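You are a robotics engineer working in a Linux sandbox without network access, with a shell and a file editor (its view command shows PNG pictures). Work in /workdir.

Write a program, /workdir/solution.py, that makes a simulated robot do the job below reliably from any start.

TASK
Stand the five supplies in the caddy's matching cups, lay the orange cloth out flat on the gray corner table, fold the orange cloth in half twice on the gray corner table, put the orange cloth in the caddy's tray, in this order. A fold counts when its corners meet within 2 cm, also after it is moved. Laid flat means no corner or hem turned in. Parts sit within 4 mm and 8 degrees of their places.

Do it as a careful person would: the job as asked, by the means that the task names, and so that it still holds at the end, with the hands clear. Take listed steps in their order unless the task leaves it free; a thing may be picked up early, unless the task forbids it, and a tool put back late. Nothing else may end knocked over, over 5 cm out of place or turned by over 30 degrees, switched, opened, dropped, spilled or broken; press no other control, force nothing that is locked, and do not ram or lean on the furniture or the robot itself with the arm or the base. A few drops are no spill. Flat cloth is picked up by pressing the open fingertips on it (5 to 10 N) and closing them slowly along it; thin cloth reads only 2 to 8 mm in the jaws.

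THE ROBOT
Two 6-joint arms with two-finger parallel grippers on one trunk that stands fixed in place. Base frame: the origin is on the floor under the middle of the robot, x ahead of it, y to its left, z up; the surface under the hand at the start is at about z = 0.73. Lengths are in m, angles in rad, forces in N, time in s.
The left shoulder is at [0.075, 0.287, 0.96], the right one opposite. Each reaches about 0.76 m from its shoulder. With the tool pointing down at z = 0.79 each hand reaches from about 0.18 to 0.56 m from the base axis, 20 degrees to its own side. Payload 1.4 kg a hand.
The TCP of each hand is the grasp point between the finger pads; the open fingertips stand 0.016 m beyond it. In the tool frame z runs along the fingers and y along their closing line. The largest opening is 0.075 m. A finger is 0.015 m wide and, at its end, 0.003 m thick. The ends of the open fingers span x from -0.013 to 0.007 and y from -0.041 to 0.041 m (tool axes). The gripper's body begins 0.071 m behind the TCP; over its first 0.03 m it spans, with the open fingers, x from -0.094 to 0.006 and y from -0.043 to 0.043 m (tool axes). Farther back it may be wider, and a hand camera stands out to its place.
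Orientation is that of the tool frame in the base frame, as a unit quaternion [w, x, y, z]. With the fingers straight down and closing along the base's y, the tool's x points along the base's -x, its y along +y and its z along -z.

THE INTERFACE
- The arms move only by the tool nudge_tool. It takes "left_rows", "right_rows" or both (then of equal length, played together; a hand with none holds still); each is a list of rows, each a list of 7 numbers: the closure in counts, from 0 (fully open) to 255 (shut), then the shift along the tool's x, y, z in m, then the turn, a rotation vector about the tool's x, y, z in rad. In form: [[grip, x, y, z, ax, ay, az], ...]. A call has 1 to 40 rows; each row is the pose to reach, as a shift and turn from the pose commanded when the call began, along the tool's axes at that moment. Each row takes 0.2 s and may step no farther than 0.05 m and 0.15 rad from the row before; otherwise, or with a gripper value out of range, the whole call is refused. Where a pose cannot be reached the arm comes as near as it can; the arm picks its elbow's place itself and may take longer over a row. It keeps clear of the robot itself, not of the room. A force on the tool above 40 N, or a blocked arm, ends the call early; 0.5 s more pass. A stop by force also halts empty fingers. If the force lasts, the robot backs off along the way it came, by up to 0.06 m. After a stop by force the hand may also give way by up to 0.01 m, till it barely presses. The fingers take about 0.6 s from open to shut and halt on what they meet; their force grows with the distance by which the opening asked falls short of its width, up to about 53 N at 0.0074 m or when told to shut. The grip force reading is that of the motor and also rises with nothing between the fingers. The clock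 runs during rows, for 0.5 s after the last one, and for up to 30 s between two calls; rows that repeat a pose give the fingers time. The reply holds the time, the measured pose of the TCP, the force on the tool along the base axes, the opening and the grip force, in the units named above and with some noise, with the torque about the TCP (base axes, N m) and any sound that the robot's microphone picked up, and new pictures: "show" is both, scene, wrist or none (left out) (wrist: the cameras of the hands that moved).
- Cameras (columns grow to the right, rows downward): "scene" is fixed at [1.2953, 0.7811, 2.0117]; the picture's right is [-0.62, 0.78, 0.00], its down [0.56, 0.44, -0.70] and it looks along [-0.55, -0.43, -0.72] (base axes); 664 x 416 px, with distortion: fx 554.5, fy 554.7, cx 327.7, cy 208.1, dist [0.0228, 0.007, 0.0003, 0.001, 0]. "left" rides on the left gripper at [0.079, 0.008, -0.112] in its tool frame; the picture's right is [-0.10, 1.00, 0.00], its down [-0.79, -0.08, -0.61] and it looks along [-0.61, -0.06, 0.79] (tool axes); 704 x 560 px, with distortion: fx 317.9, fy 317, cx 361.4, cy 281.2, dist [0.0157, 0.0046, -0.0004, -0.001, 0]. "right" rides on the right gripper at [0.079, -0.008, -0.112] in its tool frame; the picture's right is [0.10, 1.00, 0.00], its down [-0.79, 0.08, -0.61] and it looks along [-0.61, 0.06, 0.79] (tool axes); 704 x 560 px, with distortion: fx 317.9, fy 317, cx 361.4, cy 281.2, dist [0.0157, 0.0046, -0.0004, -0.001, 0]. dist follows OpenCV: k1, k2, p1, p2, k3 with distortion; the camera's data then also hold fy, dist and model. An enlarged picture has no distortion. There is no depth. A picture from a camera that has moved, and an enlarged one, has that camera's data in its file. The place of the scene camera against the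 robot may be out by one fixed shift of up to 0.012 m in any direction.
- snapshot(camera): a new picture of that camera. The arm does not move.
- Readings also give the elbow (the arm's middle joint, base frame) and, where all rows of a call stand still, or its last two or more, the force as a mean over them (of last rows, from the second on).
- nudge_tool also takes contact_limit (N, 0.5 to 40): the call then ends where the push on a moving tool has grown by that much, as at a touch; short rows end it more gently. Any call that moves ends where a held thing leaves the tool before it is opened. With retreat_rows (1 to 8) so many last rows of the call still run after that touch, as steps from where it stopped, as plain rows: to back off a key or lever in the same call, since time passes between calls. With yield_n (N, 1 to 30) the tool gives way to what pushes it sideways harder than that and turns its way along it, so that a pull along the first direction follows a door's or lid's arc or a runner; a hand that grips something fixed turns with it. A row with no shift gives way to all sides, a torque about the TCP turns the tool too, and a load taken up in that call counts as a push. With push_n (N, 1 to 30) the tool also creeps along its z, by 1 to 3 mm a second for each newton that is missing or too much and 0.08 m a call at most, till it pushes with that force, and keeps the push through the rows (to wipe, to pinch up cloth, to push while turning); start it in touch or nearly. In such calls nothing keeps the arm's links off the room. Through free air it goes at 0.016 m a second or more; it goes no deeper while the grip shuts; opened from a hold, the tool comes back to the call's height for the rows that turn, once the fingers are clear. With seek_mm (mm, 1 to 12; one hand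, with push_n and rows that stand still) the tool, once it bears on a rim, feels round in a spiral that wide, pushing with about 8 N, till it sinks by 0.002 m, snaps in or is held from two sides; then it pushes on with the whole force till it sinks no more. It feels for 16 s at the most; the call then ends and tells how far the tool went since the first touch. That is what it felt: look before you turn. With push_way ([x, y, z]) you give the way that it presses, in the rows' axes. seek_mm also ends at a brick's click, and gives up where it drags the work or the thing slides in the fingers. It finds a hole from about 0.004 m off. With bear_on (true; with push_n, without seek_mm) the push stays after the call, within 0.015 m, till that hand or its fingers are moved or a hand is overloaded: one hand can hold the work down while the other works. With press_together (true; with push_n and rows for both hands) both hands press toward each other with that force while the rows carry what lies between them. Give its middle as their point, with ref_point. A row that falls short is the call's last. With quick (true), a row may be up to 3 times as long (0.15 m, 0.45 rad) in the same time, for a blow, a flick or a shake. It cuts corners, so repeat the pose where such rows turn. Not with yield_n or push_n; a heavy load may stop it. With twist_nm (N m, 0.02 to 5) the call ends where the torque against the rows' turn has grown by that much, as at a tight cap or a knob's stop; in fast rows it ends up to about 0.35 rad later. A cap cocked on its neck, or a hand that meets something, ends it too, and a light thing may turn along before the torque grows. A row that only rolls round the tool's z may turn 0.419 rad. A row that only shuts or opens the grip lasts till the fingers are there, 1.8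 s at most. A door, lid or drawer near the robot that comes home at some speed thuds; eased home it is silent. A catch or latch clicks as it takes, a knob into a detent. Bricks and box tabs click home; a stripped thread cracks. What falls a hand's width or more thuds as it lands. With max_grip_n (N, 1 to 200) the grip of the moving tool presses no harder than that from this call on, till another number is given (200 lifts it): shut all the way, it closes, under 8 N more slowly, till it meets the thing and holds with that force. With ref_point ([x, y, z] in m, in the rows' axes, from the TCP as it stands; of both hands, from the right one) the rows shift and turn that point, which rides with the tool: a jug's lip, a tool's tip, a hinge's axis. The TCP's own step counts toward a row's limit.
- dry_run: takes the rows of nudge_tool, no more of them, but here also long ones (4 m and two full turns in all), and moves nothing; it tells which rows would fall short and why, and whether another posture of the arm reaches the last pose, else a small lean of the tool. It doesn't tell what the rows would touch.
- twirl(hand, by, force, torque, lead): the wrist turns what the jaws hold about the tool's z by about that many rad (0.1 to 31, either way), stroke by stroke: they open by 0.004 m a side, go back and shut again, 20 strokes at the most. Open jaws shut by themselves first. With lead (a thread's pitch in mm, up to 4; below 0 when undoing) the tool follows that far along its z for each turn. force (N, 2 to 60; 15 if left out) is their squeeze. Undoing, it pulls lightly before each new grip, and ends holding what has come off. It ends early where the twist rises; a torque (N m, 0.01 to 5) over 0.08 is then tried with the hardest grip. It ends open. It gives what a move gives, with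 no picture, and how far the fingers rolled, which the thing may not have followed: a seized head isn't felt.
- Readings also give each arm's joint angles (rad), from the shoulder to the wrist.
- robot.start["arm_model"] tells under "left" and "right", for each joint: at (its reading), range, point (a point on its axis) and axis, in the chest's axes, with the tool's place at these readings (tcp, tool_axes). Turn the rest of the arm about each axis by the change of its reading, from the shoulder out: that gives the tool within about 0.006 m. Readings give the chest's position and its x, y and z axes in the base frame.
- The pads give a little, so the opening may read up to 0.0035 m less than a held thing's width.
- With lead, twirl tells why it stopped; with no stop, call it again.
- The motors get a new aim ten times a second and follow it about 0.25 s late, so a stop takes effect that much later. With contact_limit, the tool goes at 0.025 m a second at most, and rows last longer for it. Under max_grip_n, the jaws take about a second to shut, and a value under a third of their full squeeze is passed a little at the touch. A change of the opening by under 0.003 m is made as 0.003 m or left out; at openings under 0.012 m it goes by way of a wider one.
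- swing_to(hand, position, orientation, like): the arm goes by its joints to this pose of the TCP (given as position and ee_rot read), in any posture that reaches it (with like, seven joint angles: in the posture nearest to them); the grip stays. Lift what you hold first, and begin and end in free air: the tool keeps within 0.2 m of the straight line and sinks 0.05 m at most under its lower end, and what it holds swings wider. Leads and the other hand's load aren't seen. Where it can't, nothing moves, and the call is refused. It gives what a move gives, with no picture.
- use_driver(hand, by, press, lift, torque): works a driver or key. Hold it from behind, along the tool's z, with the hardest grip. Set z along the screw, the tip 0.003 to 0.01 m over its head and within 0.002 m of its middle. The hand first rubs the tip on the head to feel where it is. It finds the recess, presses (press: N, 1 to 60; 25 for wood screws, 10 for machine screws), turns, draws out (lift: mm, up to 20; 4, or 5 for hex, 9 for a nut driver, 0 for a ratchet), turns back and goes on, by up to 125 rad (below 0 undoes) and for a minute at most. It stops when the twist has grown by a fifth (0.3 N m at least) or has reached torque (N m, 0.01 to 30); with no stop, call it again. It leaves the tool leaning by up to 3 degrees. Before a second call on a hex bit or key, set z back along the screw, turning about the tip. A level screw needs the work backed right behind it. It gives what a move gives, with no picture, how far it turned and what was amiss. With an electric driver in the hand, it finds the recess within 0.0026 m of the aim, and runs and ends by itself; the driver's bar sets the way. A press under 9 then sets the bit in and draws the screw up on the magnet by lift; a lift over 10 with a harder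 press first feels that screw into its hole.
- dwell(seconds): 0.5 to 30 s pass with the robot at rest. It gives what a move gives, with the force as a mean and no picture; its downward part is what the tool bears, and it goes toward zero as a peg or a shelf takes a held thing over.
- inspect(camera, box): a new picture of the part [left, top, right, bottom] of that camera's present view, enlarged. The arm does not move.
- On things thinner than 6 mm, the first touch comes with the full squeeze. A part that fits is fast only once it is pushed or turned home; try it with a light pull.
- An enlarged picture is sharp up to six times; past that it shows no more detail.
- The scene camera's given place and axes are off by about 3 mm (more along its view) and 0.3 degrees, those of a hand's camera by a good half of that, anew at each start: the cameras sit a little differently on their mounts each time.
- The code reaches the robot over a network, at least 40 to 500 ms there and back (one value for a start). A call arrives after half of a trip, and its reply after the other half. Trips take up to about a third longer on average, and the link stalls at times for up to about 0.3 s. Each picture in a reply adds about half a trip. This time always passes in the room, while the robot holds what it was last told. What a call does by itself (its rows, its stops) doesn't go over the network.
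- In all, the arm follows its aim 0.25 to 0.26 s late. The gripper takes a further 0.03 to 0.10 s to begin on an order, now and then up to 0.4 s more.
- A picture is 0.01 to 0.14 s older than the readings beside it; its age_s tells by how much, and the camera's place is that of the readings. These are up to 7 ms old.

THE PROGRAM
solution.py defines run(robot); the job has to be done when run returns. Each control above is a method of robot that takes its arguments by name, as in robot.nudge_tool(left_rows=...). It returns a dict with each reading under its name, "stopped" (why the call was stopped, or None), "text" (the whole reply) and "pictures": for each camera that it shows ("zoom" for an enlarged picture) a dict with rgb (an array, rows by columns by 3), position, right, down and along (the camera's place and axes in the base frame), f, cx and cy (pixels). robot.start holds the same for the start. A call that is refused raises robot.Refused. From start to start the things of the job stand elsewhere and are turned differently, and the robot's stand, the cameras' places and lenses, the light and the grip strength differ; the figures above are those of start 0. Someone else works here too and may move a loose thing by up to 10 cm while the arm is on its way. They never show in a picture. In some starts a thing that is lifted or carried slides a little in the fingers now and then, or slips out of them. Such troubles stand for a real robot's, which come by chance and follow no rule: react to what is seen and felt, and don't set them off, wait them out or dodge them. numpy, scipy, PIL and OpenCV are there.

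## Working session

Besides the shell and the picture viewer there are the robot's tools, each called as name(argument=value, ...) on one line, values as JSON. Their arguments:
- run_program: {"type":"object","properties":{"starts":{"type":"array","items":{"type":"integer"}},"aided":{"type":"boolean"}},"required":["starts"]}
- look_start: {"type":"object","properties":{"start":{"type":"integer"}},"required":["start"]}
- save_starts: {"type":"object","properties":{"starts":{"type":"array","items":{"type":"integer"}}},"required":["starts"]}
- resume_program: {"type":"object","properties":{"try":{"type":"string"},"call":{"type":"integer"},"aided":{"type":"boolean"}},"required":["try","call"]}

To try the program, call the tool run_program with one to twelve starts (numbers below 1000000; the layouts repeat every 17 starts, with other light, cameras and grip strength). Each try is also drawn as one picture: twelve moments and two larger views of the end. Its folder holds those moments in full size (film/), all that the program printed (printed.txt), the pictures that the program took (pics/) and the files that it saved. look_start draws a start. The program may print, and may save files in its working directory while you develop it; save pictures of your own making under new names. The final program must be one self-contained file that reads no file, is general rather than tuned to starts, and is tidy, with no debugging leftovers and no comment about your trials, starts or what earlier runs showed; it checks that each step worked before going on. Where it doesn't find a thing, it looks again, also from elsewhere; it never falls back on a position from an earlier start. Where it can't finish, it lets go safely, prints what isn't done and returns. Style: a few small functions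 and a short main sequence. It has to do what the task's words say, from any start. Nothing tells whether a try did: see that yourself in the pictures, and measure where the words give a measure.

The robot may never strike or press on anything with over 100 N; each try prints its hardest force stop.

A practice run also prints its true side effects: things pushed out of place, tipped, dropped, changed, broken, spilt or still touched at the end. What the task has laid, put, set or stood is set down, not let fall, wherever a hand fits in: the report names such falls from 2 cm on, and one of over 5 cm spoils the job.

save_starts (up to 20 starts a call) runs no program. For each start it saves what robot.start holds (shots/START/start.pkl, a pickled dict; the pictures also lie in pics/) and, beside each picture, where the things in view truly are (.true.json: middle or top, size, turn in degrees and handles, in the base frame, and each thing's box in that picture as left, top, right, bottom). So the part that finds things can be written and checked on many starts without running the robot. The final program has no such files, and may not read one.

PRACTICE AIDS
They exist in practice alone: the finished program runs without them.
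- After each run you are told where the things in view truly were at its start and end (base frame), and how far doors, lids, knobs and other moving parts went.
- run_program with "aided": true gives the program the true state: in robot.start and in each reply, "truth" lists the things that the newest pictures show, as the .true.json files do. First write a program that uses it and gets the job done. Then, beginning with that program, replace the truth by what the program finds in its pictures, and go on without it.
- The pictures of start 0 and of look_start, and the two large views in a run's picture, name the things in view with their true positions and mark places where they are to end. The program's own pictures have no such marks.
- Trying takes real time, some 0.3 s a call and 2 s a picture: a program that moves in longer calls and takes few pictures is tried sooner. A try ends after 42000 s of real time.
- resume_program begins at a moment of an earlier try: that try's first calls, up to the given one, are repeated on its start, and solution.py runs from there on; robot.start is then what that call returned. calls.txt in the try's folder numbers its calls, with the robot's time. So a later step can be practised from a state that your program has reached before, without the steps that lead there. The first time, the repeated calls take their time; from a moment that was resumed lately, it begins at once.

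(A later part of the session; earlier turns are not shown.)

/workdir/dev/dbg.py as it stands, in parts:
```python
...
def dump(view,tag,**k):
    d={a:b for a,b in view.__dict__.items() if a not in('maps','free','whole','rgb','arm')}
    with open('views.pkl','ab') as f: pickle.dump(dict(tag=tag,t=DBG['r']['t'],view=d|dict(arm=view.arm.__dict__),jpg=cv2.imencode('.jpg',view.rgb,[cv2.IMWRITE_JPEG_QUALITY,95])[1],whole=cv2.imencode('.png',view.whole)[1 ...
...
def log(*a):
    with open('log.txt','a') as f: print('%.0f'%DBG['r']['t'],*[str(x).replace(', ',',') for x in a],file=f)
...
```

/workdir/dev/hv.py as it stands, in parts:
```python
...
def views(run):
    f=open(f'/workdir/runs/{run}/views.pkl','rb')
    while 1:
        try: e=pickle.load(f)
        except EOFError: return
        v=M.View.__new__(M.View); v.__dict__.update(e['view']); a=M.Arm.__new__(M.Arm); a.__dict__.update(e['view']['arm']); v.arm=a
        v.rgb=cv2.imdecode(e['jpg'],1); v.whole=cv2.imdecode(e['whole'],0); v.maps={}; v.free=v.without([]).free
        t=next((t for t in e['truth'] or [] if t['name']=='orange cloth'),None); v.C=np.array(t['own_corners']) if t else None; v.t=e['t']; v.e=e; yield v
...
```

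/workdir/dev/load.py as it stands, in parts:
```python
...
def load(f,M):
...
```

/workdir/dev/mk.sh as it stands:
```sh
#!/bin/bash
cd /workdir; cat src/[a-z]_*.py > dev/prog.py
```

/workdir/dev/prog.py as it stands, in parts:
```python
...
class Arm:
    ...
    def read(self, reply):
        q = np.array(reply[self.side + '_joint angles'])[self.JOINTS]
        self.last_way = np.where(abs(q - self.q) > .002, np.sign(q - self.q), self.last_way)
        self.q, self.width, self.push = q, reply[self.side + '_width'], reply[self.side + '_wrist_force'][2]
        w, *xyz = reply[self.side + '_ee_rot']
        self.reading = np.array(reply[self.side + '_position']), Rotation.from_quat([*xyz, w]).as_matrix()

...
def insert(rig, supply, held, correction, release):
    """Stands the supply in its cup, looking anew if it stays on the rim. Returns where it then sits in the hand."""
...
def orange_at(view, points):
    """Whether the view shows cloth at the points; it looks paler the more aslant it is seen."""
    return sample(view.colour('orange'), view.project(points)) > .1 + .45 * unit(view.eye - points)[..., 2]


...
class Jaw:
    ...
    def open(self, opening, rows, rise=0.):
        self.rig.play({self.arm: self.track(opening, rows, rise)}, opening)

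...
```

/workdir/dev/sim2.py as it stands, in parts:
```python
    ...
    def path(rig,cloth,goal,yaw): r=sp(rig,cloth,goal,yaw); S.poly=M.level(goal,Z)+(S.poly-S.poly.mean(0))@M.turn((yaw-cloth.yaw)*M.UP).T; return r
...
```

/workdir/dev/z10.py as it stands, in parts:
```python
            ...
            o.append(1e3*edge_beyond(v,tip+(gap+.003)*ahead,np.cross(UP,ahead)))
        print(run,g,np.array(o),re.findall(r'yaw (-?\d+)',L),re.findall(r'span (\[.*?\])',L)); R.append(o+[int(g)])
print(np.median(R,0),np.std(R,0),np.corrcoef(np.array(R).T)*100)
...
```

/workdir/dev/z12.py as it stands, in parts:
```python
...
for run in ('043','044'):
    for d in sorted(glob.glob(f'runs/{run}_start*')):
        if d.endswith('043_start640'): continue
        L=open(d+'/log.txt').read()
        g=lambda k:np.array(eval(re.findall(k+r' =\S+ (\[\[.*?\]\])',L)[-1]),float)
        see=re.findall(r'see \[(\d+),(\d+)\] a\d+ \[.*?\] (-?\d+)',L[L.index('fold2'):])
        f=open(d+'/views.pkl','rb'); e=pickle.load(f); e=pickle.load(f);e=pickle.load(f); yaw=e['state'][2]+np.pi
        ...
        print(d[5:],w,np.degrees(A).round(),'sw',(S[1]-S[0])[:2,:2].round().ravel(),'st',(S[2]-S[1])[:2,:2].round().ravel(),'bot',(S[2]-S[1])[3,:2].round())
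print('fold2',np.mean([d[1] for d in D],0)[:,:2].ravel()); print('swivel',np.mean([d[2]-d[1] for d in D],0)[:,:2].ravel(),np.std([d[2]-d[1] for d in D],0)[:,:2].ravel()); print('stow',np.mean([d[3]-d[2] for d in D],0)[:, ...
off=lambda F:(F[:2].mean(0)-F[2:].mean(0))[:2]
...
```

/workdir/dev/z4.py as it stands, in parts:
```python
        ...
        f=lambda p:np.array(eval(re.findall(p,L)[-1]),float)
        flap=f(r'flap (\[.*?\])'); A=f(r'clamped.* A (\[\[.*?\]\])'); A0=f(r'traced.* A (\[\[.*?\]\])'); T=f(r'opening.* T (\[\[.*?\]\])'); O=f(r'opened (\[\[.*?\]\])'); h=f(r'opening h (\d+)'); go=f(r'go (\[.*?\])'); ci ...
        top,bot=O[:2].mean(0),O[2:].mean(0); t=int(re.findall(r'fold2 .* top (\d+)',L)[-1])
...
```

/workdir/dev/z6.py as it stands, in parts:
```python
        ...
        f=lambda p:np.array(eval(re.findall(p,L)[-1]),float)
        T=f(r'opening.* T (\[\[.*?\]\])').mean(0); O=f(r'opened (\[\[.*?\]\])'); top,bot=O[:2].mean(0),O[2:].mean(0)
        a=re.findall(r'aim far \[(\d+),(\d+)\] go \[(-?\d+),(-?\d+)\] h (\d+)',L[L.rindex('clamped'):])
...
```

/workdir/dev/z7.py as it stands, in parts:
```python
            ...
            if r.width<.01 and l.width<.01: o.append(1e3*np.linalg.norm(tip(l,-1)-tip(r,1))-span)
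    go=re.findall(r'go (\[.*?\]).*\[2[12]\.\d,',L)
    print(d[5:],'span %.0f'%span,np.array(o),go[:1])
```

View /workdir/dev/s1.png

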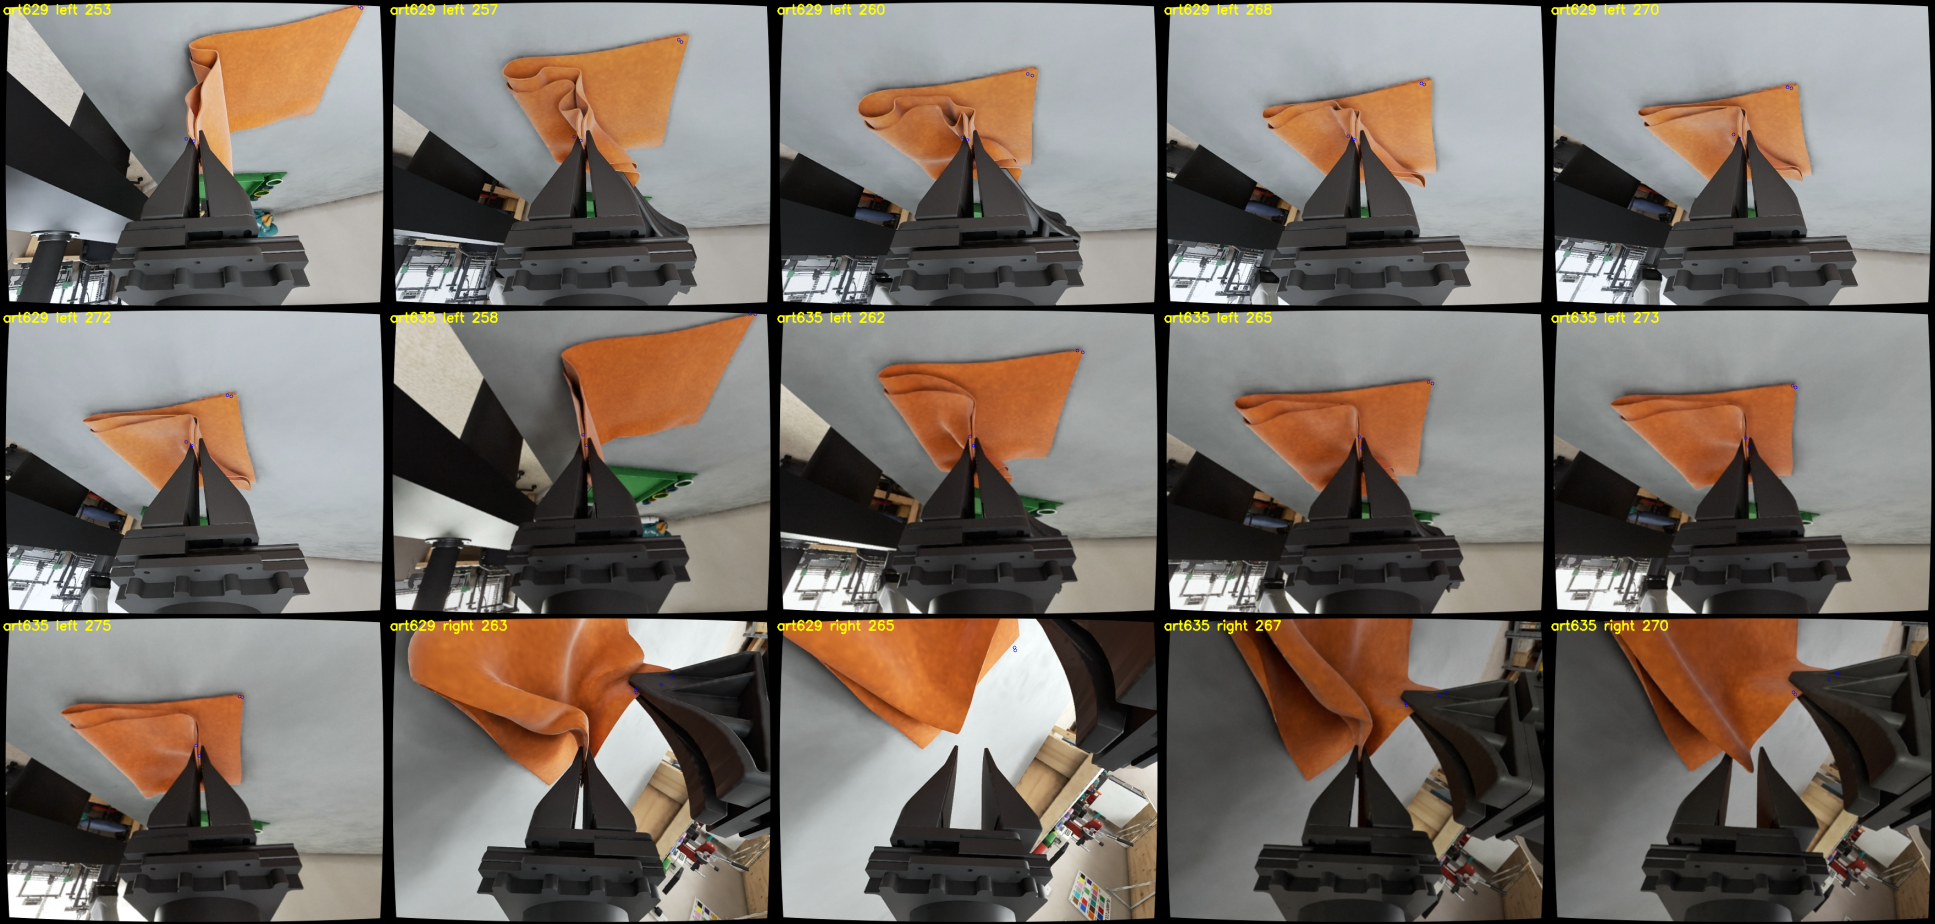

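```bash
cd /workdir; cat > dev/z13.py <<'E'
import sys; sys.path.insert(0,'/workdir/dev')
import glob,re,numpy as np,pickle
from hv import *
np.set_printoptions(precision=0,suppress=True,linewidth=220)
def edge(view,corner,back,out,a,b):
    along=np.arange(a,b,.01)
    lines=corner+along[:,None,None]*back+np.arange(-.04,.04,.001)[:,None]*out
    o=M.orange_at(view,lines)
    pos=(79-np.argmax(o[:,::-1],1))*.001
    return np.degrees(np.arctan(np.polyfit(along,pos,1)[0]))
R=[]
for run in sys.argv[1:]:
    for d in sorted(glob.glob(f'runs/{run}_start*')):
        L=open(d+'/log.txt').read()
        if 'opened' not in L or d.endswith('043_start640'): continue
        aims=[(float(t),np.array(eval(p))/1000) for t,p in re.findall(r'(\d+) +aim far (\[.*?\])',L)]
        f=lambda p:np.array(eval(re.findall(p,L)[-1]),float)
        flap=f(r'flap (\[.*?\])'); T=f(r'opening.* T (\[\[.*?\]\])').mean(0); O=f(r'opened (\[\[.*?\]\])'); go=f(r'go (\[.*?\])')
        top,bot=O[:2].mean(0),O[2:].mean(0); yaw=float(re.findall(r'see \[(\d+),(\d+)\] a\d+ \[.*?\] (-?\d+)',L[L.index('fold2'):])[0][2])
        V=[v for v in views(d[5:]) if v.arm.side=='left' and v.t>aims[0][0]-2 and v.t<aims[-1][0]+1]
        ys=[];fs=[]
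        for t,p in aims:
            v=min(V,key=lambda v:abs(v.t-t)); c=np.r_[p,M.TABLE+.003]
            ys.append(-edge(v,c,-M.AHEAD,M.ASIDE,.01,.1)); fs.append(edge(v,c,-M.ASIDE,M.AHEAD,.01,.11))
        cy=float(re.findall(r'clamped.* yaw (-?\d+)',L)[-1]); span=f(r'span (\[.*?\])')
        print(d[5:],'clampyaw',cy,'span',span,'yaw',yaw,'left',np.array(ys),'far',np.array(fs),'shift',(top-T)[:2],'off',(top-bot)[:2],'go',go)
        R.append(dict(run=run,d=d,yaw=yaw,ys=ys,fs=fs,shift=(top-T)[:2],off=(top-bot)[:2],go=go,flap=flap,far=[p for t,p in aims],cy=cy,span=span,T=T))
pickle.dump(R,open('dev/z13.pkl','wb'))
E
sh dev/mk.sh >/dev/null; python dev/z13.py 042 043 044
```

```text
042_start620 clampyaw 7.0 span [ -6. -80.  23.] yaw 4.0 left [2. 3. 3. 4. 5. 4.] far [3. 4. 4. 6. 6. 6.] shift [20.  0.] off [ 4. -4.] go [-2.  1.]
042_start621 clampyaw -1.0 span [ -8. -82.  21.] yaw 11.0 left [ 5.  5.  6. -6.  3.  6.] far [6. 6. 7. 8. 8. 8.] shift [18.  6.] off [-0.  7.] go [ 1. -1.]
042_start622 clampyaw 4.0 span [ -12. -105.   27.] yaw 5.0 left [2. 2. 3. 4. 4. 3.] far [3. 3. 4. 5. 5. 5.] shift [29.  4.] off [12. -1.] go [ 1. -2.]
042_start623 clampyaw 11.0 span [-11. -84.  21.] yaw 6.0 left [ 2.  3.  3. -4.  0.  3.] far [4. 4. 5. 5. 5. 6.] shift [22.  1.] off [9. 4.] go [0. 0.]
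042_start624 clampyaw 6.0 span [ -8. -89.  23.] yaw 4.0 left [ 1.  1.  1. -1.  0.  1.] far [2. 2. 3. 3. 3. 2.] shift [24.  3.] off [6. 3.] go [ 1. -1.]
042_start625 clampyaw 5.0 span [ -11. -106.   27.] yaw 19.0 left [ 7.  7. 11.  6. 16. 15.] far [ 8.  9. 12. 17. 17. 17.] shift [17. 14.] off [-2.  2.] go [-1. -1.]
042_start626 clampyaw 8.0 span [ -8. -86.  21.] yaw 9.0 left [ 4.  7.  8. -6.  3.  7.] far [10.  9.  9.  9.  9.  9.] shift [16.  8.] off [2. 8.] go [-1. -1.]
042_start627 clampyaw 8.0 span [ -10. -108.   23.] yaw 6.0 left [5. 5. 5. 7. 7. 7.] far [6. 6. 6. 8. 8. 8.] shift [26.  3.] off [  6. -12.] go [0. 1.]
042_start628 clampyaw 7.0 span [ -8. -98.  22.] yaw 12.0 left [4. 4. 4. 2. 6. 6.] far [5. 5. 5. 8. 8. 8.] shift [21.  4.] off [4. 1.] go [-1. -1.]
042_start629 clampyaw 6.0 span [ -8. -99.  30.] yaw 22.0 left [ 6.  7. 12.  3. 14. 16.] far [ 8.  9. 14. 19. 20. 19.] shift [14. 17.] off [-10.   9.] go [ 1. -1.]
042_start630 clampyaw -3.0 span [ -13. -103.   25.] yaw 8.0 left [3. 3. 5. 6. 6. 6.] far [4. 5. 7. 8. 7. 8.] shift [25.  9.] off [8. 2.] go [-1. -5.]
042_start631 clampyaw 7.0 span [ -7. -92.  23.] yaw 15.0 left [ 5.  6.  6.  5. 11. 11.] far [ 6.  6.  6. 12. 12. 12.] shift [17.  4.] off [1. 0.] go [ 0. -1.]
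043_start627 clampyaw -1.0 span [  -2. -111.   26.] yaw 9.0 left [-3.  7.  7.  7.  7.] far [10.  8.  9.  8.  8.] shift [24.  8.] off [-2.  2.] go [ 1. -2.]
043_start629 clampyaw 5.0 span [ -2. -94.  30.] yaw 18.0 left [ 4. 11. 12. 12. 16. 16.] far [13. 12. 12. 16. 16. 16.] shift [16. 14.] off [-5.  7.] go [ 0. -2.]
043_start632 clampyaw 8.0 span [  -4. -105.   19.] yaw 5.0 left [2. 2. 4. 4. 4. 4.] far [3. 3. 5. 5. 6. 5.] shift [26.  0.] off [5. 2.] go [0. 0.]
043_start633 clampyaw 2.0 span [  -4. -101.   28.] yaw 11.0 left [6. 7. 9. 9. 9. 9.] far [ 9.  8.  9. 11. 10. 10.] shift [24.  6.] off [-2.  2.] go [0. 1.]
043_start634 clampyaw 1.0 span [  -3. -108.   22.] yaw 12.0 left [ 6.  6.  7. 11. 10. 11.] far [ 8.  7.  9. 13. 12. 12.] shift [22.  6.] off [-6.  2.] go [ 1. -1.]
043_start635 clampyaw 4.0 span [ -2. -97.  22.] yaw 13.0 left [0. 7. 7. 5. 3. 4.] far [10.  9.  9.  9.  9.  9.] shift [18.  8.] off [-0. 14.] go [-1. -2.]
043_start636 clampyaw 3.0 span [  -3. -108.   22.] yaw 16.0 left [ 6.  8.  9. 15. 17. 15.] far [ 3.  3.  5. 13. 13. 13.] shift [18.  5.] off [0. 2.] go [ 0. -1.]
043_start637 clampyaw 7.0 span [  1. -93.  21.] yaw 6.0 left [-2.  5.  5.  4.  3.  5.] far [7. 6. 6. 6. 6. 6.] shift [23.  2.] off [2. 4.] go [1. 1.]
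043_start638 clampyaw 3.0 span [  -3. -100.   25.] yaw 11.0 left [5. 7. 7. 1. 6. 6.] far [9. 8. 8. 8. 8. 8.] shift [22. 11.] off [-2. 13.] go [ 1. -1.]
043_start639 clampyaw 5.0 span [ -3. -92.  23.] yaw 2.0 left [1. 1. 1. 1. 1. 0.] far [2. 3. 3. 2. 3. 3.] shift [25.  0.] off [4. 2.] go [0. 0.]
043_start641 clampyaw 1.0 span [ -3. -88.  21.] yaw 8.0 left [4. 5. 5. 3. 2. 2.] far [7. 6. 6. 6. 6. 6.] shift [17.  5.] off [-2.  9.] go [ 1. -4.]
044_start629 clampyaw 1.0 span [ -4. -90.  26.] yaw 18.0 left [ 7.  8.  8. 16. 16. 16.] far [ 8.  8.  9. 17. 16. 16.] shift [18. 12.] off [-4.  2.] go [ 0. -4.]
044_start635 clampyaw 1.0 span [  0. -93.  25.] yaw 4.0 left [4. 4. 5. 5. 5. 5.] far [6. 5. 6. 7. 7. 7.] shift [27.  0.] off [ 4. -4.] go [-1.  0.]
044_start638 clampyaw 0.0 span [ -3. -95.  21.] yaw 14.0 left [ 5.  6.  7. 11. 11. 11.] far [ 7.  6.  8. 12. 12. 12.] shift [20.  4.] off [ 2. -4.] go [-1.  0.]
044_start640 clampyaw 9.0 span [ -4. -90.  20.] yaw 13.0 left [ 6.  7.  9. 11. 10. 11.] far [ 8.  8. 10. 13. 13. 13.] shift [24.  6.] off [4. 0.] go [-1. -2.]
044_start642 clampyaw 7.0 span [ -5. -97.  25.] yaw 7.0 left [7. 6. 7. 7. 6. 6.] far [9. 8. 9. 9. 8. 8.] shift [28.  2.] off [ 7. -7.] go [ 1. -4.]
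044_start643 clampyaw 6.0 span [ -3. -97.  23.] yaw 4.0 left [5. 5. 6. 7. 7.] far [6. 7. 7. 9. 8.] shift [32. -0.] off [ 10. -13.] go [-1.  3.]
```

```bash
cd /workdir; cat > dev/z14.py <<'E'
import pickle,numpy as np
np.set_printoptions(precision=2,suppress=True,linewidth=220)
R=pickle.load(open('dev/z13.pkl','rb'))
runs=sorted({r['run'] for r in R}); G=np.array([[r['run']==k for k in runs] for r in R],float)
F=dict(far=[r['fs'][-1] for r in R],left=[r['ys'][-1] for r in R],yaw=[r['yaw'] for r in R],far0=[r['fs'][1] for r in R],cy=[r['cy'] for r in R],span=[r['span'][1] for r in R],spz=[r['span'][2] for r in R],flapy=[r['flap'][1] for r in R],flapx=[r['flap'][0] for r in R])
for name,Y in(('shift',np.array([r['shift'] for r in R])),('off+go',np.array([r['off']+r['go'] for r in R]))):
    for keys in([],['far'],['left'],['yaw'],['far0'],['far','cy'],['far','span'],['far','spz'],['far','flapy','flapx'],['far','span','flapy']):
        X=np.c_[G,np.array([F[k] for k in keys]).T] if keys else G
        c=np.linalg.lstsq(X,Y,rcond=None)[0]; res=Y-X@c
        print(name,keys,'sd',np.sqrt((res**2).sum(0)/(len(R)-X.shape[1])),'coef',c[len(runs):].T.ravel(),'const',c[:len(runs)].T.ravel())
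print(np.mean(F['far']),np.std(F['far']))
Y=np.array([r['off']+r['go'] for r in R]); X=np.c_[G,F['far']]; res=Y-X@np.linalg.lstsq(X,Y,rcond=None)[0]
for r,e in zip(R,res): print(r['d'],e,r['span'],r['flap'],r['T'])
E
python dev/z14.py
```

```text
shift [] sd [4.4  4.65] coef [] const [20.75 21.23 24.75  6.04  6.14  3.92]
shift ['far'] sd [3.22 2.71] coef [-0.71  0.88] const [27.14 27.48 32.26 -1.91 -1.65 -5.43]
shift ['left'] sd [3.52 3.26] coef [-0.58  0.72] const [24.89 25.42 30.11  0.93  0.96 -2.7 ]
shift ['yaw'] sd [2.77 2.59] coef [-0.63  0.71] const [27.1  27.59 31.05 -1.11 -1.02 -3.17]
shift ['far0'] sd [3.85 3.24] coef [-0.96  1.44] const [26.26 27.69 31.44 -2.21 -3.56 -6.11]
shift ['far', 'cy'] sd [3.29 2.52] coef [-0.71  0.01  0.85 -0.32] const [27.09 27.45 32.22  0.05 -0.31 -3.87]
shift ['far', 'span'] sd [2.05 2.76] coef [-0.87 -0.31  0.88  0.  ] const [-0.99 -2.37  4.6  -1.64 -1.37 -5.16]
shift ['far', 'spz'] sd [3.01 2.42] coef [-0.87  0.49  0.72  0.49] const [ 16.89  17.34  22.51 -12.12 -11.75 -15.14]
shift ['far', 'flapy', 'flapx'] sd [3.14 2.64] coef [-0.76 -0.63 -0.22  0.85 -0.48  0.23] const [48.47 49.01 53.56  1.36  1.57 -2.19]
shift ['far', 'span', 'flapy'] sd [2.09 2.62] coef [-0.87 -0.3  -0.11  0.86  0.05 -0.59] const [ 2.38  1.07  7.95 15.8  16.43 12.18]
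off+go [] sd [4.75 4.61] coef [] const [ 3.21 -0.27  3.5   0.63  4.18 -5.5 ]
off+go ['far'] sd [2.74 4.56] coef [-0.9   0.26] const [11.37  7.72 13.09 -1.74  1.87 -8.27]
off+go ['left'] sd [3.22 4.68] coef [-0.76  0.11] const [ 8.59  5.17 10.46 -0.13  3.41 -6.48]
off+go ['yaw'] sd [2.74 4.3 ] coef [-0.71  0.34] const [10.41  6.93 10.64 -2.8   0.75 -8.9 ]
off+go ['far0'] sd [3.7  4.45] coef [-1.3   0.64] const [10.69  8.51 12.59 -3.05 -0.13 -9.96]
off+go ['far', 'cy'] sd [2.71 4.65] coef [-0.88  0.2   0.26  0.03] const [10.13  6.87 12.1  -1.92  1.75 -8.42]
off+go ['far', 'span'] sd [2.32 3.64] coef [-1.   -0.19  0.45  0.35] const [ -5.8  -10.5   -3.79  29.99  35.54  22.92]
off+go ['far', 'spz'] sd [2.79 4.6 ] coef [-0.93  0.08  0.35 -0.26] const [ 9.74  6.11 11.54  3.76  7.31 -3.05]
off+go ['far', 'flapy', 'flapx'] sd [2.48 4.72] coef [-0.96 -0.41 -1.04  0.29  0.28  0.27] const [ 54.8   51.74  56.54 -17.02 -13.6  -23.56]
off+go ['far', 'span', 'flapy'] sd [2.37 3.66] coef [-1.   -0.19  0.01  0.44  0.38 -0.36] const [ -6.08 -10.79  -4.07  40.85  46.62  33.72]
9.307777302381357 4.168284964672615
runs/042_start620 [-3.72 -2.25] [ -6. -80.  23.] [33. 25.] [19. 32. 13.]
runs/042_start621 [-3.53  5.61] [ -8. -82.  21.] [32. 25.] [10.5 34.5 16. ]
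runs/042_start622 [ 6.04 -2.54] [ -12. -105.   27.] [32. 21.] [10.5 17.5 26. ]
runs/042_start623 [2.69 4.27] [-11. -84.  21.] [30. 21.] [11. 36. 17.]
runs/042_start624 [-2.15  3.09] [ -8. -89.  23.] [35. 21.] [17.5 28.5 20. ]
runs/042_start625 [ 1.76 -2.29] [ -11. -106.   27.] [33. 23.] [ 7.5 17.  22.5]
runs/042_start626 [-2.92  6.44] [ -8. -86.  21.] [32. 22.] [20.  42.5 19. ]
runs/042_start627 [  1.97 -10.89] [ -10. -108.   23.] [32. 21.] [14.5 15.5 21.5]
runs/042_start628 [-0.44 -0.41] [ -8. -98.  22.] [33. 20.] [17.  28.5 22.5]
runs/042_start629 [-2.91  4.68] [ -8. -99.  30.] [34. 20.] [ 4.5 17.  19. ]
runs/042_start630 [ 2.76 -3.82] [ -13. -103.   25.] [33. 20.] [ 6.5 13.5 24. ]
runs/042_start631 [ 0.46 -1.9 ] [ -7. -92.  23.] [33. 21.] [18.5 29.5 14.5]
runs/043_start627 [-1.38 -3.49] [  -2. -111.   26.] [34. 19.] [14.  16.  23.5]
runs/043_start629 [ 1.73 -1.05] [ -2. -94.  30.] [30. 21.] [ 7. 15. 25.]
runs/043_start632 [ 2.21 -1.8 ] [  -4. -105.   19.] [34. 23.] [17. 25. 16.]
runs/043_start633 [ 0.13 -1.58] [  -4. -101.   28.] [34. 22.] [ 8.  27.5 22.5]
runs/043_start634 [-1.   -4.62] [  -3. -108.   22.] [34. 21.] [ 7.5 28.  21. ]
runs/043_start635 [-1.18  7.3 ] [ -2. -97.  22.] [33. 21.] [13. 27. 21.]
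runs/043_start636 [ 4.09 -4.79] [  -3. -108.   22.] [33. 22.] [10.  23.  18.5]
runs/043_start637 [0.68 1.07] [  1. -93.  21.] [32. 26.] [17.  35.5 18.5]
runs/043_start638 [-0.82  7.99] [  -3. -100.   25.] [34. 21.] [11.5 26.  25. ]
runs/043_start639 [-1.4  -0.54] [ -3. -92.  23.] [33. 22.] [14.  27.  20.5]
runs/043_start641 [-3.07  1.5 ] [ -3. -88.  21.] [34. 22.] [17.5 30.5 20. ]
runs/044_start629 [-2.44  1.53] [ -4. -90.  26.] [32. 21.] [ 4.  20.5 21. ]
runs/044_start635 [-3.7   2.07] [  0. -93.  25.] [34. 22.] [ 9.5 26.  22.5]
runs/044_start638 [-0.82  1.66] [ -3. -95.  21.] [33. 25.] [13.  28.5 21. ]
runs/044_start640 [0.98 3.43] [ -4. -90.  20.] [33. 19.] [10.  26.  18.5]
runs/044_start642 [ 2.25 -4.85] [ -5. -97.  25.] [33. 20.] [ 6.  21.5 22.5]
runs/044_start643 [ 3.72 -3.84] [ -3. -97.  23.] [31. 22.] [15.  38.  18.5]
```

```bash
cd /workdir; cat > dev/z15.py <<'E'
exec(open('dev/z12.py').read().split("print('fold2'")[0].replace("print(d[5:]","(d[5:]"))
for r,F,T,Y,w in sorted(D,key=lambda d:d[2][1,0]): print(r,w,'inner',T[0,:2].round(),'->',Y[0,:2].round(),' outer',T[1,:2].round(),'->',Y[1,:2].round())
E
python dev/z15.py; cat dev/z8.py | head -30; sed -n '/def _scoop/,/around(None,.scoop/p' dev/log2.py
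```

```text
043 2.7 inner [-4. -3.] -> [-6. -3.]  outer [-8. 12.] -> [-6. 10.]
044 2.5 inner [-2. -3.] -> [-2.  2.]  outer [-7. 14.] -> [-3. 16.]
043 2.9 inner [-2.  5.] -> [0. 8.]  outer [-7. 19.] -> [-0. 20.]
043 2.7 inner [-1. -3.] -> [-1. -3.]  outer [-4. 11.] -> [ 1. 10.]
043 3.2 inner [1. 4.] -> [0. 8.]  outer [-3. 17.] -> [ 1. 19.]
043 3.5 inner [-1. -1.] -> [ 2. -3.]  outer [-3.  8.] -> [3. 3.]
044 8.8 inner [ 2. -8.] -> [-6. -4.]  outer [-2.  6.] -> [-16.  16.]
043 2.6 inner [1. 9.] -> [ 2. 12.]  outer [-2. 21.] -> [-4. 23.]
043 3.1 inner [-2. -1.] -> [-9.  3.]  outer [-1.  8.] -> [-8. 11.]
044 3.6 inner [  6. -11.] -> [  4. -11.]  outer [-0.  5.] -> [4. 2.]
044 3.1 inner [ 3. -3.] -> [ 0. -1.]  outer [-0. 11.] -> [-1. 10.]
043 3.2 inner [ 2. 10.] -> [ 1. 12.]  outer [ 0. 21.] -> [-3. 23.]
043 3.0 inner [ 4. -2.] -> [4. 0.]  outer [ 2. 10.] -> [-1. 12.]
043 3.0 inner [ 5. -1.] -> [2. 1.]  outer [ 2. 10.] -> [-1. 12.]
044 10.6 inner [ 5. -7.] -> [ 1. -8.]  outer [3. 4.] -> [-4.  8.]
043 3.0 inner [ 5. -3.] -> [1. 2.]  outer [4. 7.] -> [-3. 13.]
044 3.1 inner [ 10. -20.] -> [ 11. -14.]  outer [ 7. -7.] -> [5. 0.]
import sys,re; sys.path.insert(0,'/workdir/dev')
from hv import *
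ims=[]
which=int(sys.argv[1])
for run in sys.argv[2:]:
    L=open(f'/workdir/runs/{run}/log.txt').read(); a,b=L.index('OK fold_once'),L.find('OK fold_again')
    T=[float(t) for t in re.findall(r'(\d+)   gap',L[a:b] if which==0 else L[b:])]
    V=[v for v in views(run) if v.arm.side=='right']
    for t in T:
        k=min(range(len(V)),key=lambda i:abs(V[i].t-t))
        for v in V[k:k+2]:
            im=v.rgb[90:330,230:520,::-1].copy(); cv2.putText(im,f'{run[-3:]} {v.t:.0f}',(5,20),0,.6,(0,255,255),2); ims.append(im)
sheet(ims,6,.9)
```

```bash
cd /workdir; diff dev/old/src043/g_fold.py src/g_fold.py; python dev/z8.py 1 044_start638 044_start642 044_start629 044_start635 044_start640 044_start643 043_start636 043_start632 043_start633; grep -h "scoop" runs/04[234]_start*/log.txt | awk '{print $3}' | tr '\n' ' '
```

```text
58,59c58,59
<             lopsided = 0 if ends is None else np.diff(norm((ends - fingertip(arm.pose))[:, :2]))[0]
<             if abs(lopsided) < .011:
---
>             near, far = (0, 0) if ends is None else norm((ends - fingertip(arm.pose))[:, :2])
>             if abs(far - near) < .011 or max(near, far) < .14:  # a wrinkle may shorten one half, but lengthens none
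65c65
<             lead += .003 * np.sign(lopsided)
---
>             lead += .003 * np.sign(far - near)
99c99
<     LANDING = np.array([.001, .005, 0])  # how much farther than it lies in the jaws the corner falls from the fingertip
---
>     LANDING = np.array([-.001, .012, 0])  # how much farther than it lies in the jaws the corner falls from the fingertip
163c163
<         span = norm(self.span) + np.interp(roll, (1.6, 2.8), (.003, -.013))  # a stretched hem would make the arms spring apart
---
>         span = norm(self.span) + np.interp(roll, (1.6, 2.8), (.003, -.018))  # a stretched hem would make the arms spring apart
2.5 8.8 2.5 3.6 2.4 6.0 2.6 2.7 2.5 2.9 2.2 8.1 2.4 3.0 2.0 3.3 2.5 8.5 2.5 2.9 2.2 2.9 2.8 1.8 1.5 3.5 2.5 2.9 2.1 3.0 2.3 2.7 2.1 2.7 2.5 3.2 2.2 3.1 2.5 3.0 2.3 2.6 2.7 3.0 2.6 2.9 2.5 3.2 2.5 2.5 2.5 3.6 2.5 8.8 2.6 3.1 2.6 10.6 2.5 3.1 
```

View /workdir/dev/s1.png

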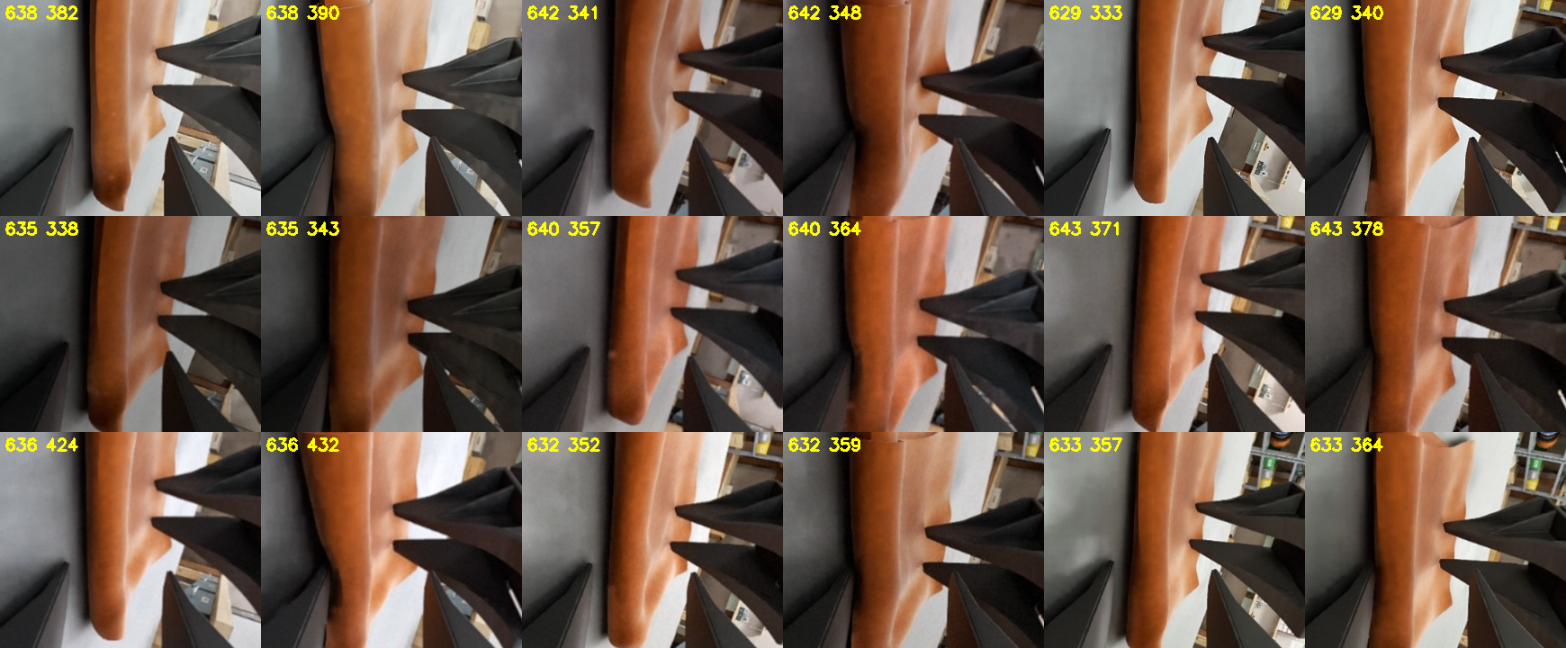

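```bash
cd /workdir; sed -n '/^class Arm/,/^class View/p' src/a_base.py
```

```text
class Arm:
    """One arm: its kinematics, its latest readings and how far these are from the truth."""
    JOINTS = [0, 1, 3, 4, 5, 6]
    MASSES = np.array([1.4, 1., .45, .4, .7])
    SAG = np.array([0, .4, .4, 8, 13, 0]) * 1e-3
    STIFFNESS = np.array([80, 80, 80, 20, 10, 10])
    BACKLASH = np.array([1.7, .4, 0, .3, .5, .8]) * 1e-3

    def __init__(self, side, start, errors):
        model, chest = start['arm_model'][side], np.array(start['chest position'])
        self.side, self.errors = side, errors
        self.zero, self.limits, points, axes = (np.array(model[k])[self.JOINTS] for k in ('at', 'range', 'point', 'axis'))
        self.points, self.axes = points + chest, unit(axes)
        self.tool = model['tcp'] + chest, Rotation.from_matrix(np.transpose(model['tool_axes'])).as_matrix()
        self.limits[2, 0] = .38  # keeps the elbow from straightening
        self.shoulder, self.opening = self.points[0], FULL_OPENING
        self.q, self.last_way = self.zero, np.zeros(6)
        self.read(start)

    def read(self, reply):
        q = np.array(reply[self.side + '_joint angles'])[self.JOINTS]
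        self.last_way = np.where(abs(q - self.q) > .002, np.sign(q - self.q), self.last_way)
        self.q, self.width, self.push = q, reply[self.side + '_width'], reply[self.side + '_wrist_force'][2]
        w, *xyz = reply[self.side + '_ee_rot']
        self.reading = np.array(reply[self.side + '_position']), Rotation.from_quat([*xyz, w]).as_matrix()

    def chain(self, q):
        """The tool's pose, and a point on and the direction of each joint's axis."""
        axes, shift, points, lines = np.eye(3), np.zeros(3), [], []
        for line, point, angle in zip(self.axes, self.points, q - self.zero):
            points.append(axes @ point + shift)
            lines.append(axes @ line)
            axes = axes @ cv2.Rodrigues(line * angle)[0]
            shift = points[-1] - axes @ point
        return (axes @ self.tool[0] + shift, axes @ self.tool[1]), np.array(points), np.array(lines)

    def solve(self, pose, q=None, margin=.07):
        """Joint angles that reach the pose (near q, if that is given), or None."""
        if q is None:
            swing = heading_of(pose[0] - self.shoulder) - heading_of(self.tool[0] - self.shoulder)
            q = np.r_[self.zero[0] + swing * self.axes[0, 2], .6, 1.4, 1., self.zero[4], 0]
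        for _ in range(25):
            (p, axes), points, lines = self.chain(q)
            miss = np.r_[pose[0] - p, cv2.Rodrigues(pose[1] @ axes.T)[0].ravel()]
            if abs(miss).max() < 5e-4:
                return q
            jacobian = np.c_[np.cross(lines, p - points), lines]
            step = np.linalg.solve(jacobian @ jacobian.T + 2e-4 * np.eye(6), jacobian @ miss)
            q = np.clip(q + step * min(1, .6 / abs(step).max()), self.limits[:, 0] + margin, self.limits[:, 1] - margin)
        return None

    def reaches(self, pose, margin=.1):
        """Whether the tool can truly be brought to the pose, with the joints so far from their ends."""
        q = self.solve(pose, margin=0)
        return q is not None and self.solve(twisted(pose, -self.error_at(q)), q, margin) is not None

    def leaned(self, pose):
        """The pose with the fingers swung outward just enough to be in reach."""
        axis = np.cross(way(heading_of(pose[0] - self.shoulder)), UP)
        options = [(pose[0], turn(angle * axis) @ pose[1]) for angle in np.arange(0, 1, .1)]
        return next((option for margin in (.12, .03) for option in options if self.reaches(option, margin)), pose)

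    def route(self, pose, height):
        """Poses that lead straight up to `height`, across as the joints would go, and straight down to the pose."""
        ends = [[self.leaned((level(p, max(p[2], z)), axes)) for z in (min(p[2] + .04, height), height)] for p, axes in (self.pose, pose)]
        a, b = (self.solve(end[1], margin=0) for end in ends)
        across = [] if a is None or b is None else [self.chain(a + share * (b - a))[0] for share in (.25, .5, .75)]
        stops = ends[0] + [self.leaned((level(p, max(p[2], height)), axes)) for p, axes in across] + ends[1][::-1] + [pose]
        return [b for a, b in zip([self.pose] + stops, stops) if apart(a, b) > .001] or [pose]

    def reading_after(self, turns):
        """What the reading will be once the joints have turned by so much."""
        (p, axes), (q, turned) = self.chain(self.q)[0], self.chain(self.q + turns)[0]
        return self.reading[0] + q - p, turned @ axes.T @ self.reading[1]

    def straining(self, force):
        """The reading to aim for so that the soft joints push on what the fingertips touch with this force."""
        (p, axes), points, lines = self.chain(self.q)
        return self.reading_after(np.cross(lines, p + FINGERTIP * axes[:, 2] - points) @ force / self.STIFFNESS)

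    def steering(self, point, shift):
        """The reading that shifts a point riding with the hand: by the wrist alone if only x and y are given,
        and never by the elbow, which moves in jerks."""
        _, points, lines = self.chain(self.q)
        used = [0, 0, 0, 1, 1, 0] if len(shift) == 2 else [1, 1, 0, 1, 0, 0]
        turns = shift @ np.linalg.pinv(np.cross(lines, point - points)[:, :len(shift)] * np.c_[used])
        return self.reading_after(turns / max(1, abs(turns).max() / .05))

    def shapes(self):
        p, axes = self.pose
        return [p + part @ axes.T for part in hand_parts(self.width)]

    def error_model(self, q):
        """The twist from read to true pose is known + gain @ errors (joint offsets, then the arm's seat)."""
        (p, axes), points, lines = self.chain(q)
        jacobian = np.c_[np.cross(lines, p - points), lines].T
        centres = np.array([points[1:3].mean(0), points[2:4].mean(0), points[4], points[5], p + axes @ [-.03, 0, -.09]])
        load = [(np.cross(centres[max(j - 1, 0):] - points[j], -9.81 * UP) @ lines[j]) @ self.MASSES[max(j - 1, 0):]
                for j in range(6)]
        return jacobian @ (self.SAG * load - self.BACKLASH * self.last_way), np.c_[jacobian, lever(p, self.shoulder)]

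    def error_at(self, q):
        known, gain = self.error_model(q)
        return known + gain @ self.errors

    @property
    def pose(self):
        return twisted(self.reading, self.error_at(self.q))

    def readings_for(self, poses):
        """What the readings will be when the tool truly is at these poses."""
        q, result = self.q, []
        for pose in poses:
            solved = self.solve(twisted(pose, -self.error_at(q)), q, 0)
            q = q if solved is None else solved
            result.append(twisted(pose, -self.error_at(q)))
        return result

    def rows(self, readings, opening=None):
        """The rows that lead through these readings while the fingers go evenly to the opening."""
        (p, axes), rows, spin = self.reading, [], np.zeros(3)
        openings = np.linspace(self.opening, self.opening if opening is None else opening, len(readings) + 1)[1:]
        for (position, turned), self.opening in zip(readings, openings):
            short = turn_of(axes.T @ turned)
            spin = min(short, short - 2 * np.pi * unit(short), key=lambda v: norm(v - spin))
            rows.append(np.r_[255 * np.clip(1 - self.opening / FULL_OPENING, 0, 1), (position - p) @ axes, spin].tolist())
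        return rows


class Rig:
    """Both arms and one Kalman filter for the caddy's place (x, y, yaw) and the arms' errors."""
    ARM_SPREAD = [.012, .012, .012, .04, .04, .045, .015, .01, .006, .012, .018, .012]

    def __init__(self, robot):
        self.robot, self.supplies, self.soft, self.cloth = robot, new_supplies(), np.zeros((0, 3)), None
        self.state = np.zeros(27)
        self.cov = np.diag(np.r_[.02, .02, .1, self.ARM_SPREAD, self.ARM_SPREAD]) ** 2
        self.slots = dict(left=slice(3, 15), right=slice(15, 27))
        self.left, self.right = self.arms = [Arm(side, robot.start, self.state[slot]) for side, slot in self.slots.items()]
        for arm in self.arms:  # the tool's position, unlike its axes, is read to some millimetres
            self.update(self.gain(arm, arm.error_model(arm.q)[1])[:3], np.zeros(3), np.eye(3) * .006 ** 2)

    def gain(self, arm, part):
        whole = np.zeros((6, 27))
        whole[:, self.slots[arm.side]] = part
        return whole

    def update(self, gain, surprise, noise):
        blend = self.cov @ gain.T @ np.linalg.inv(gain @ self.cov @ gain.T + noise)
        self.state += blend @ surprise
        self.cov -= blend @ gain @ self.cov
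        return gain @ blend @ surprise

    @property
    def caddy(self):
        return level(self.state, TABLE), turn(self.state[2] * UP)

    def play(self, tracks, opening=None, **options):
        """One call that takes each arm through its list of readings."""
        reply = self.robot.nudge_tool(**{arm.side + '_rows': arm.rows(track, opening) for arm, track in tracks.items()}, **options)
        for arm in self.arms:
            arm.read(reply)
        return reply

    def move(self, paths, step=.035, **options):
        """Takes each arm through its list of poses, all in step. Returns why that was cut short, or None."""
        marks = {arm: [arm.reading] + arm.readings_for(poses) for arm, poses in paths.items()}
        tracks = {arm: [] for arm in paths}
        for legs in zip(*(zip(m, m[1:]) for m in marks.values())):
            count = 1 + int(max(max(norm(b[0] - a[0]) / step, norm(turn_of(a[1].T @ b[1])) / .12) for a, b in legs))
            for arm, (a, b) in zip(paths, legs):
                tracks[arm] += [between(a, b, (k + 1) / count) for k in range(count)]
        for first in range(0, len(tracks[arm]), 26):
            part = {arm: track[first:first + 26] for arm, track in tracks.items()}
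            stopped = self.play(part, **options)['stopped']
            if stopped or any(norm(arm.reading[0] - track[-1][0]) > .03 for arm, track in part.items()):
                return stopped or 'fell short'

    def allows(self, paths):
        """Whether the robot would follow the paths without coming too near to itself."""
        rows = {arm.side + '_rows': arm.rows(arm.readings_for(poses)) for arm, poses in paths.items()}
        try:
            return 'fall short' not in self.robot.dry_run(**rows)['text']
        except self.robot.Refused:
            return False

    def settle(self, targets, within=.002, tries=4):
        """Repeats small moves till the soft arms have truly arrived."""
        for _ in range(tries):
            off = {arm: [pose] for arm, pose in targets.items() if apart(arm.pose, pose) > within}
            if off:
                self.move(off, step=.02)

    def press(self, arm, force):
        """Bears down with so many newtons more."""
        aim = arm.straining(-force * UP)
        self.play({arm: [between(arm.reading, aim, k / 4) for k in (1, 2, 3, 4)]})

    def set_fingers(self, arms, opening, rows=1, **options):
        return self.play({arm: [arm.reading] * rows for arm in arms}, opening, **options)

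    def look(self, arm):
        return View(arm, self.play({arm: [arm.reading]}, show='wrist')['pictures'][arm.side])


class View:
```

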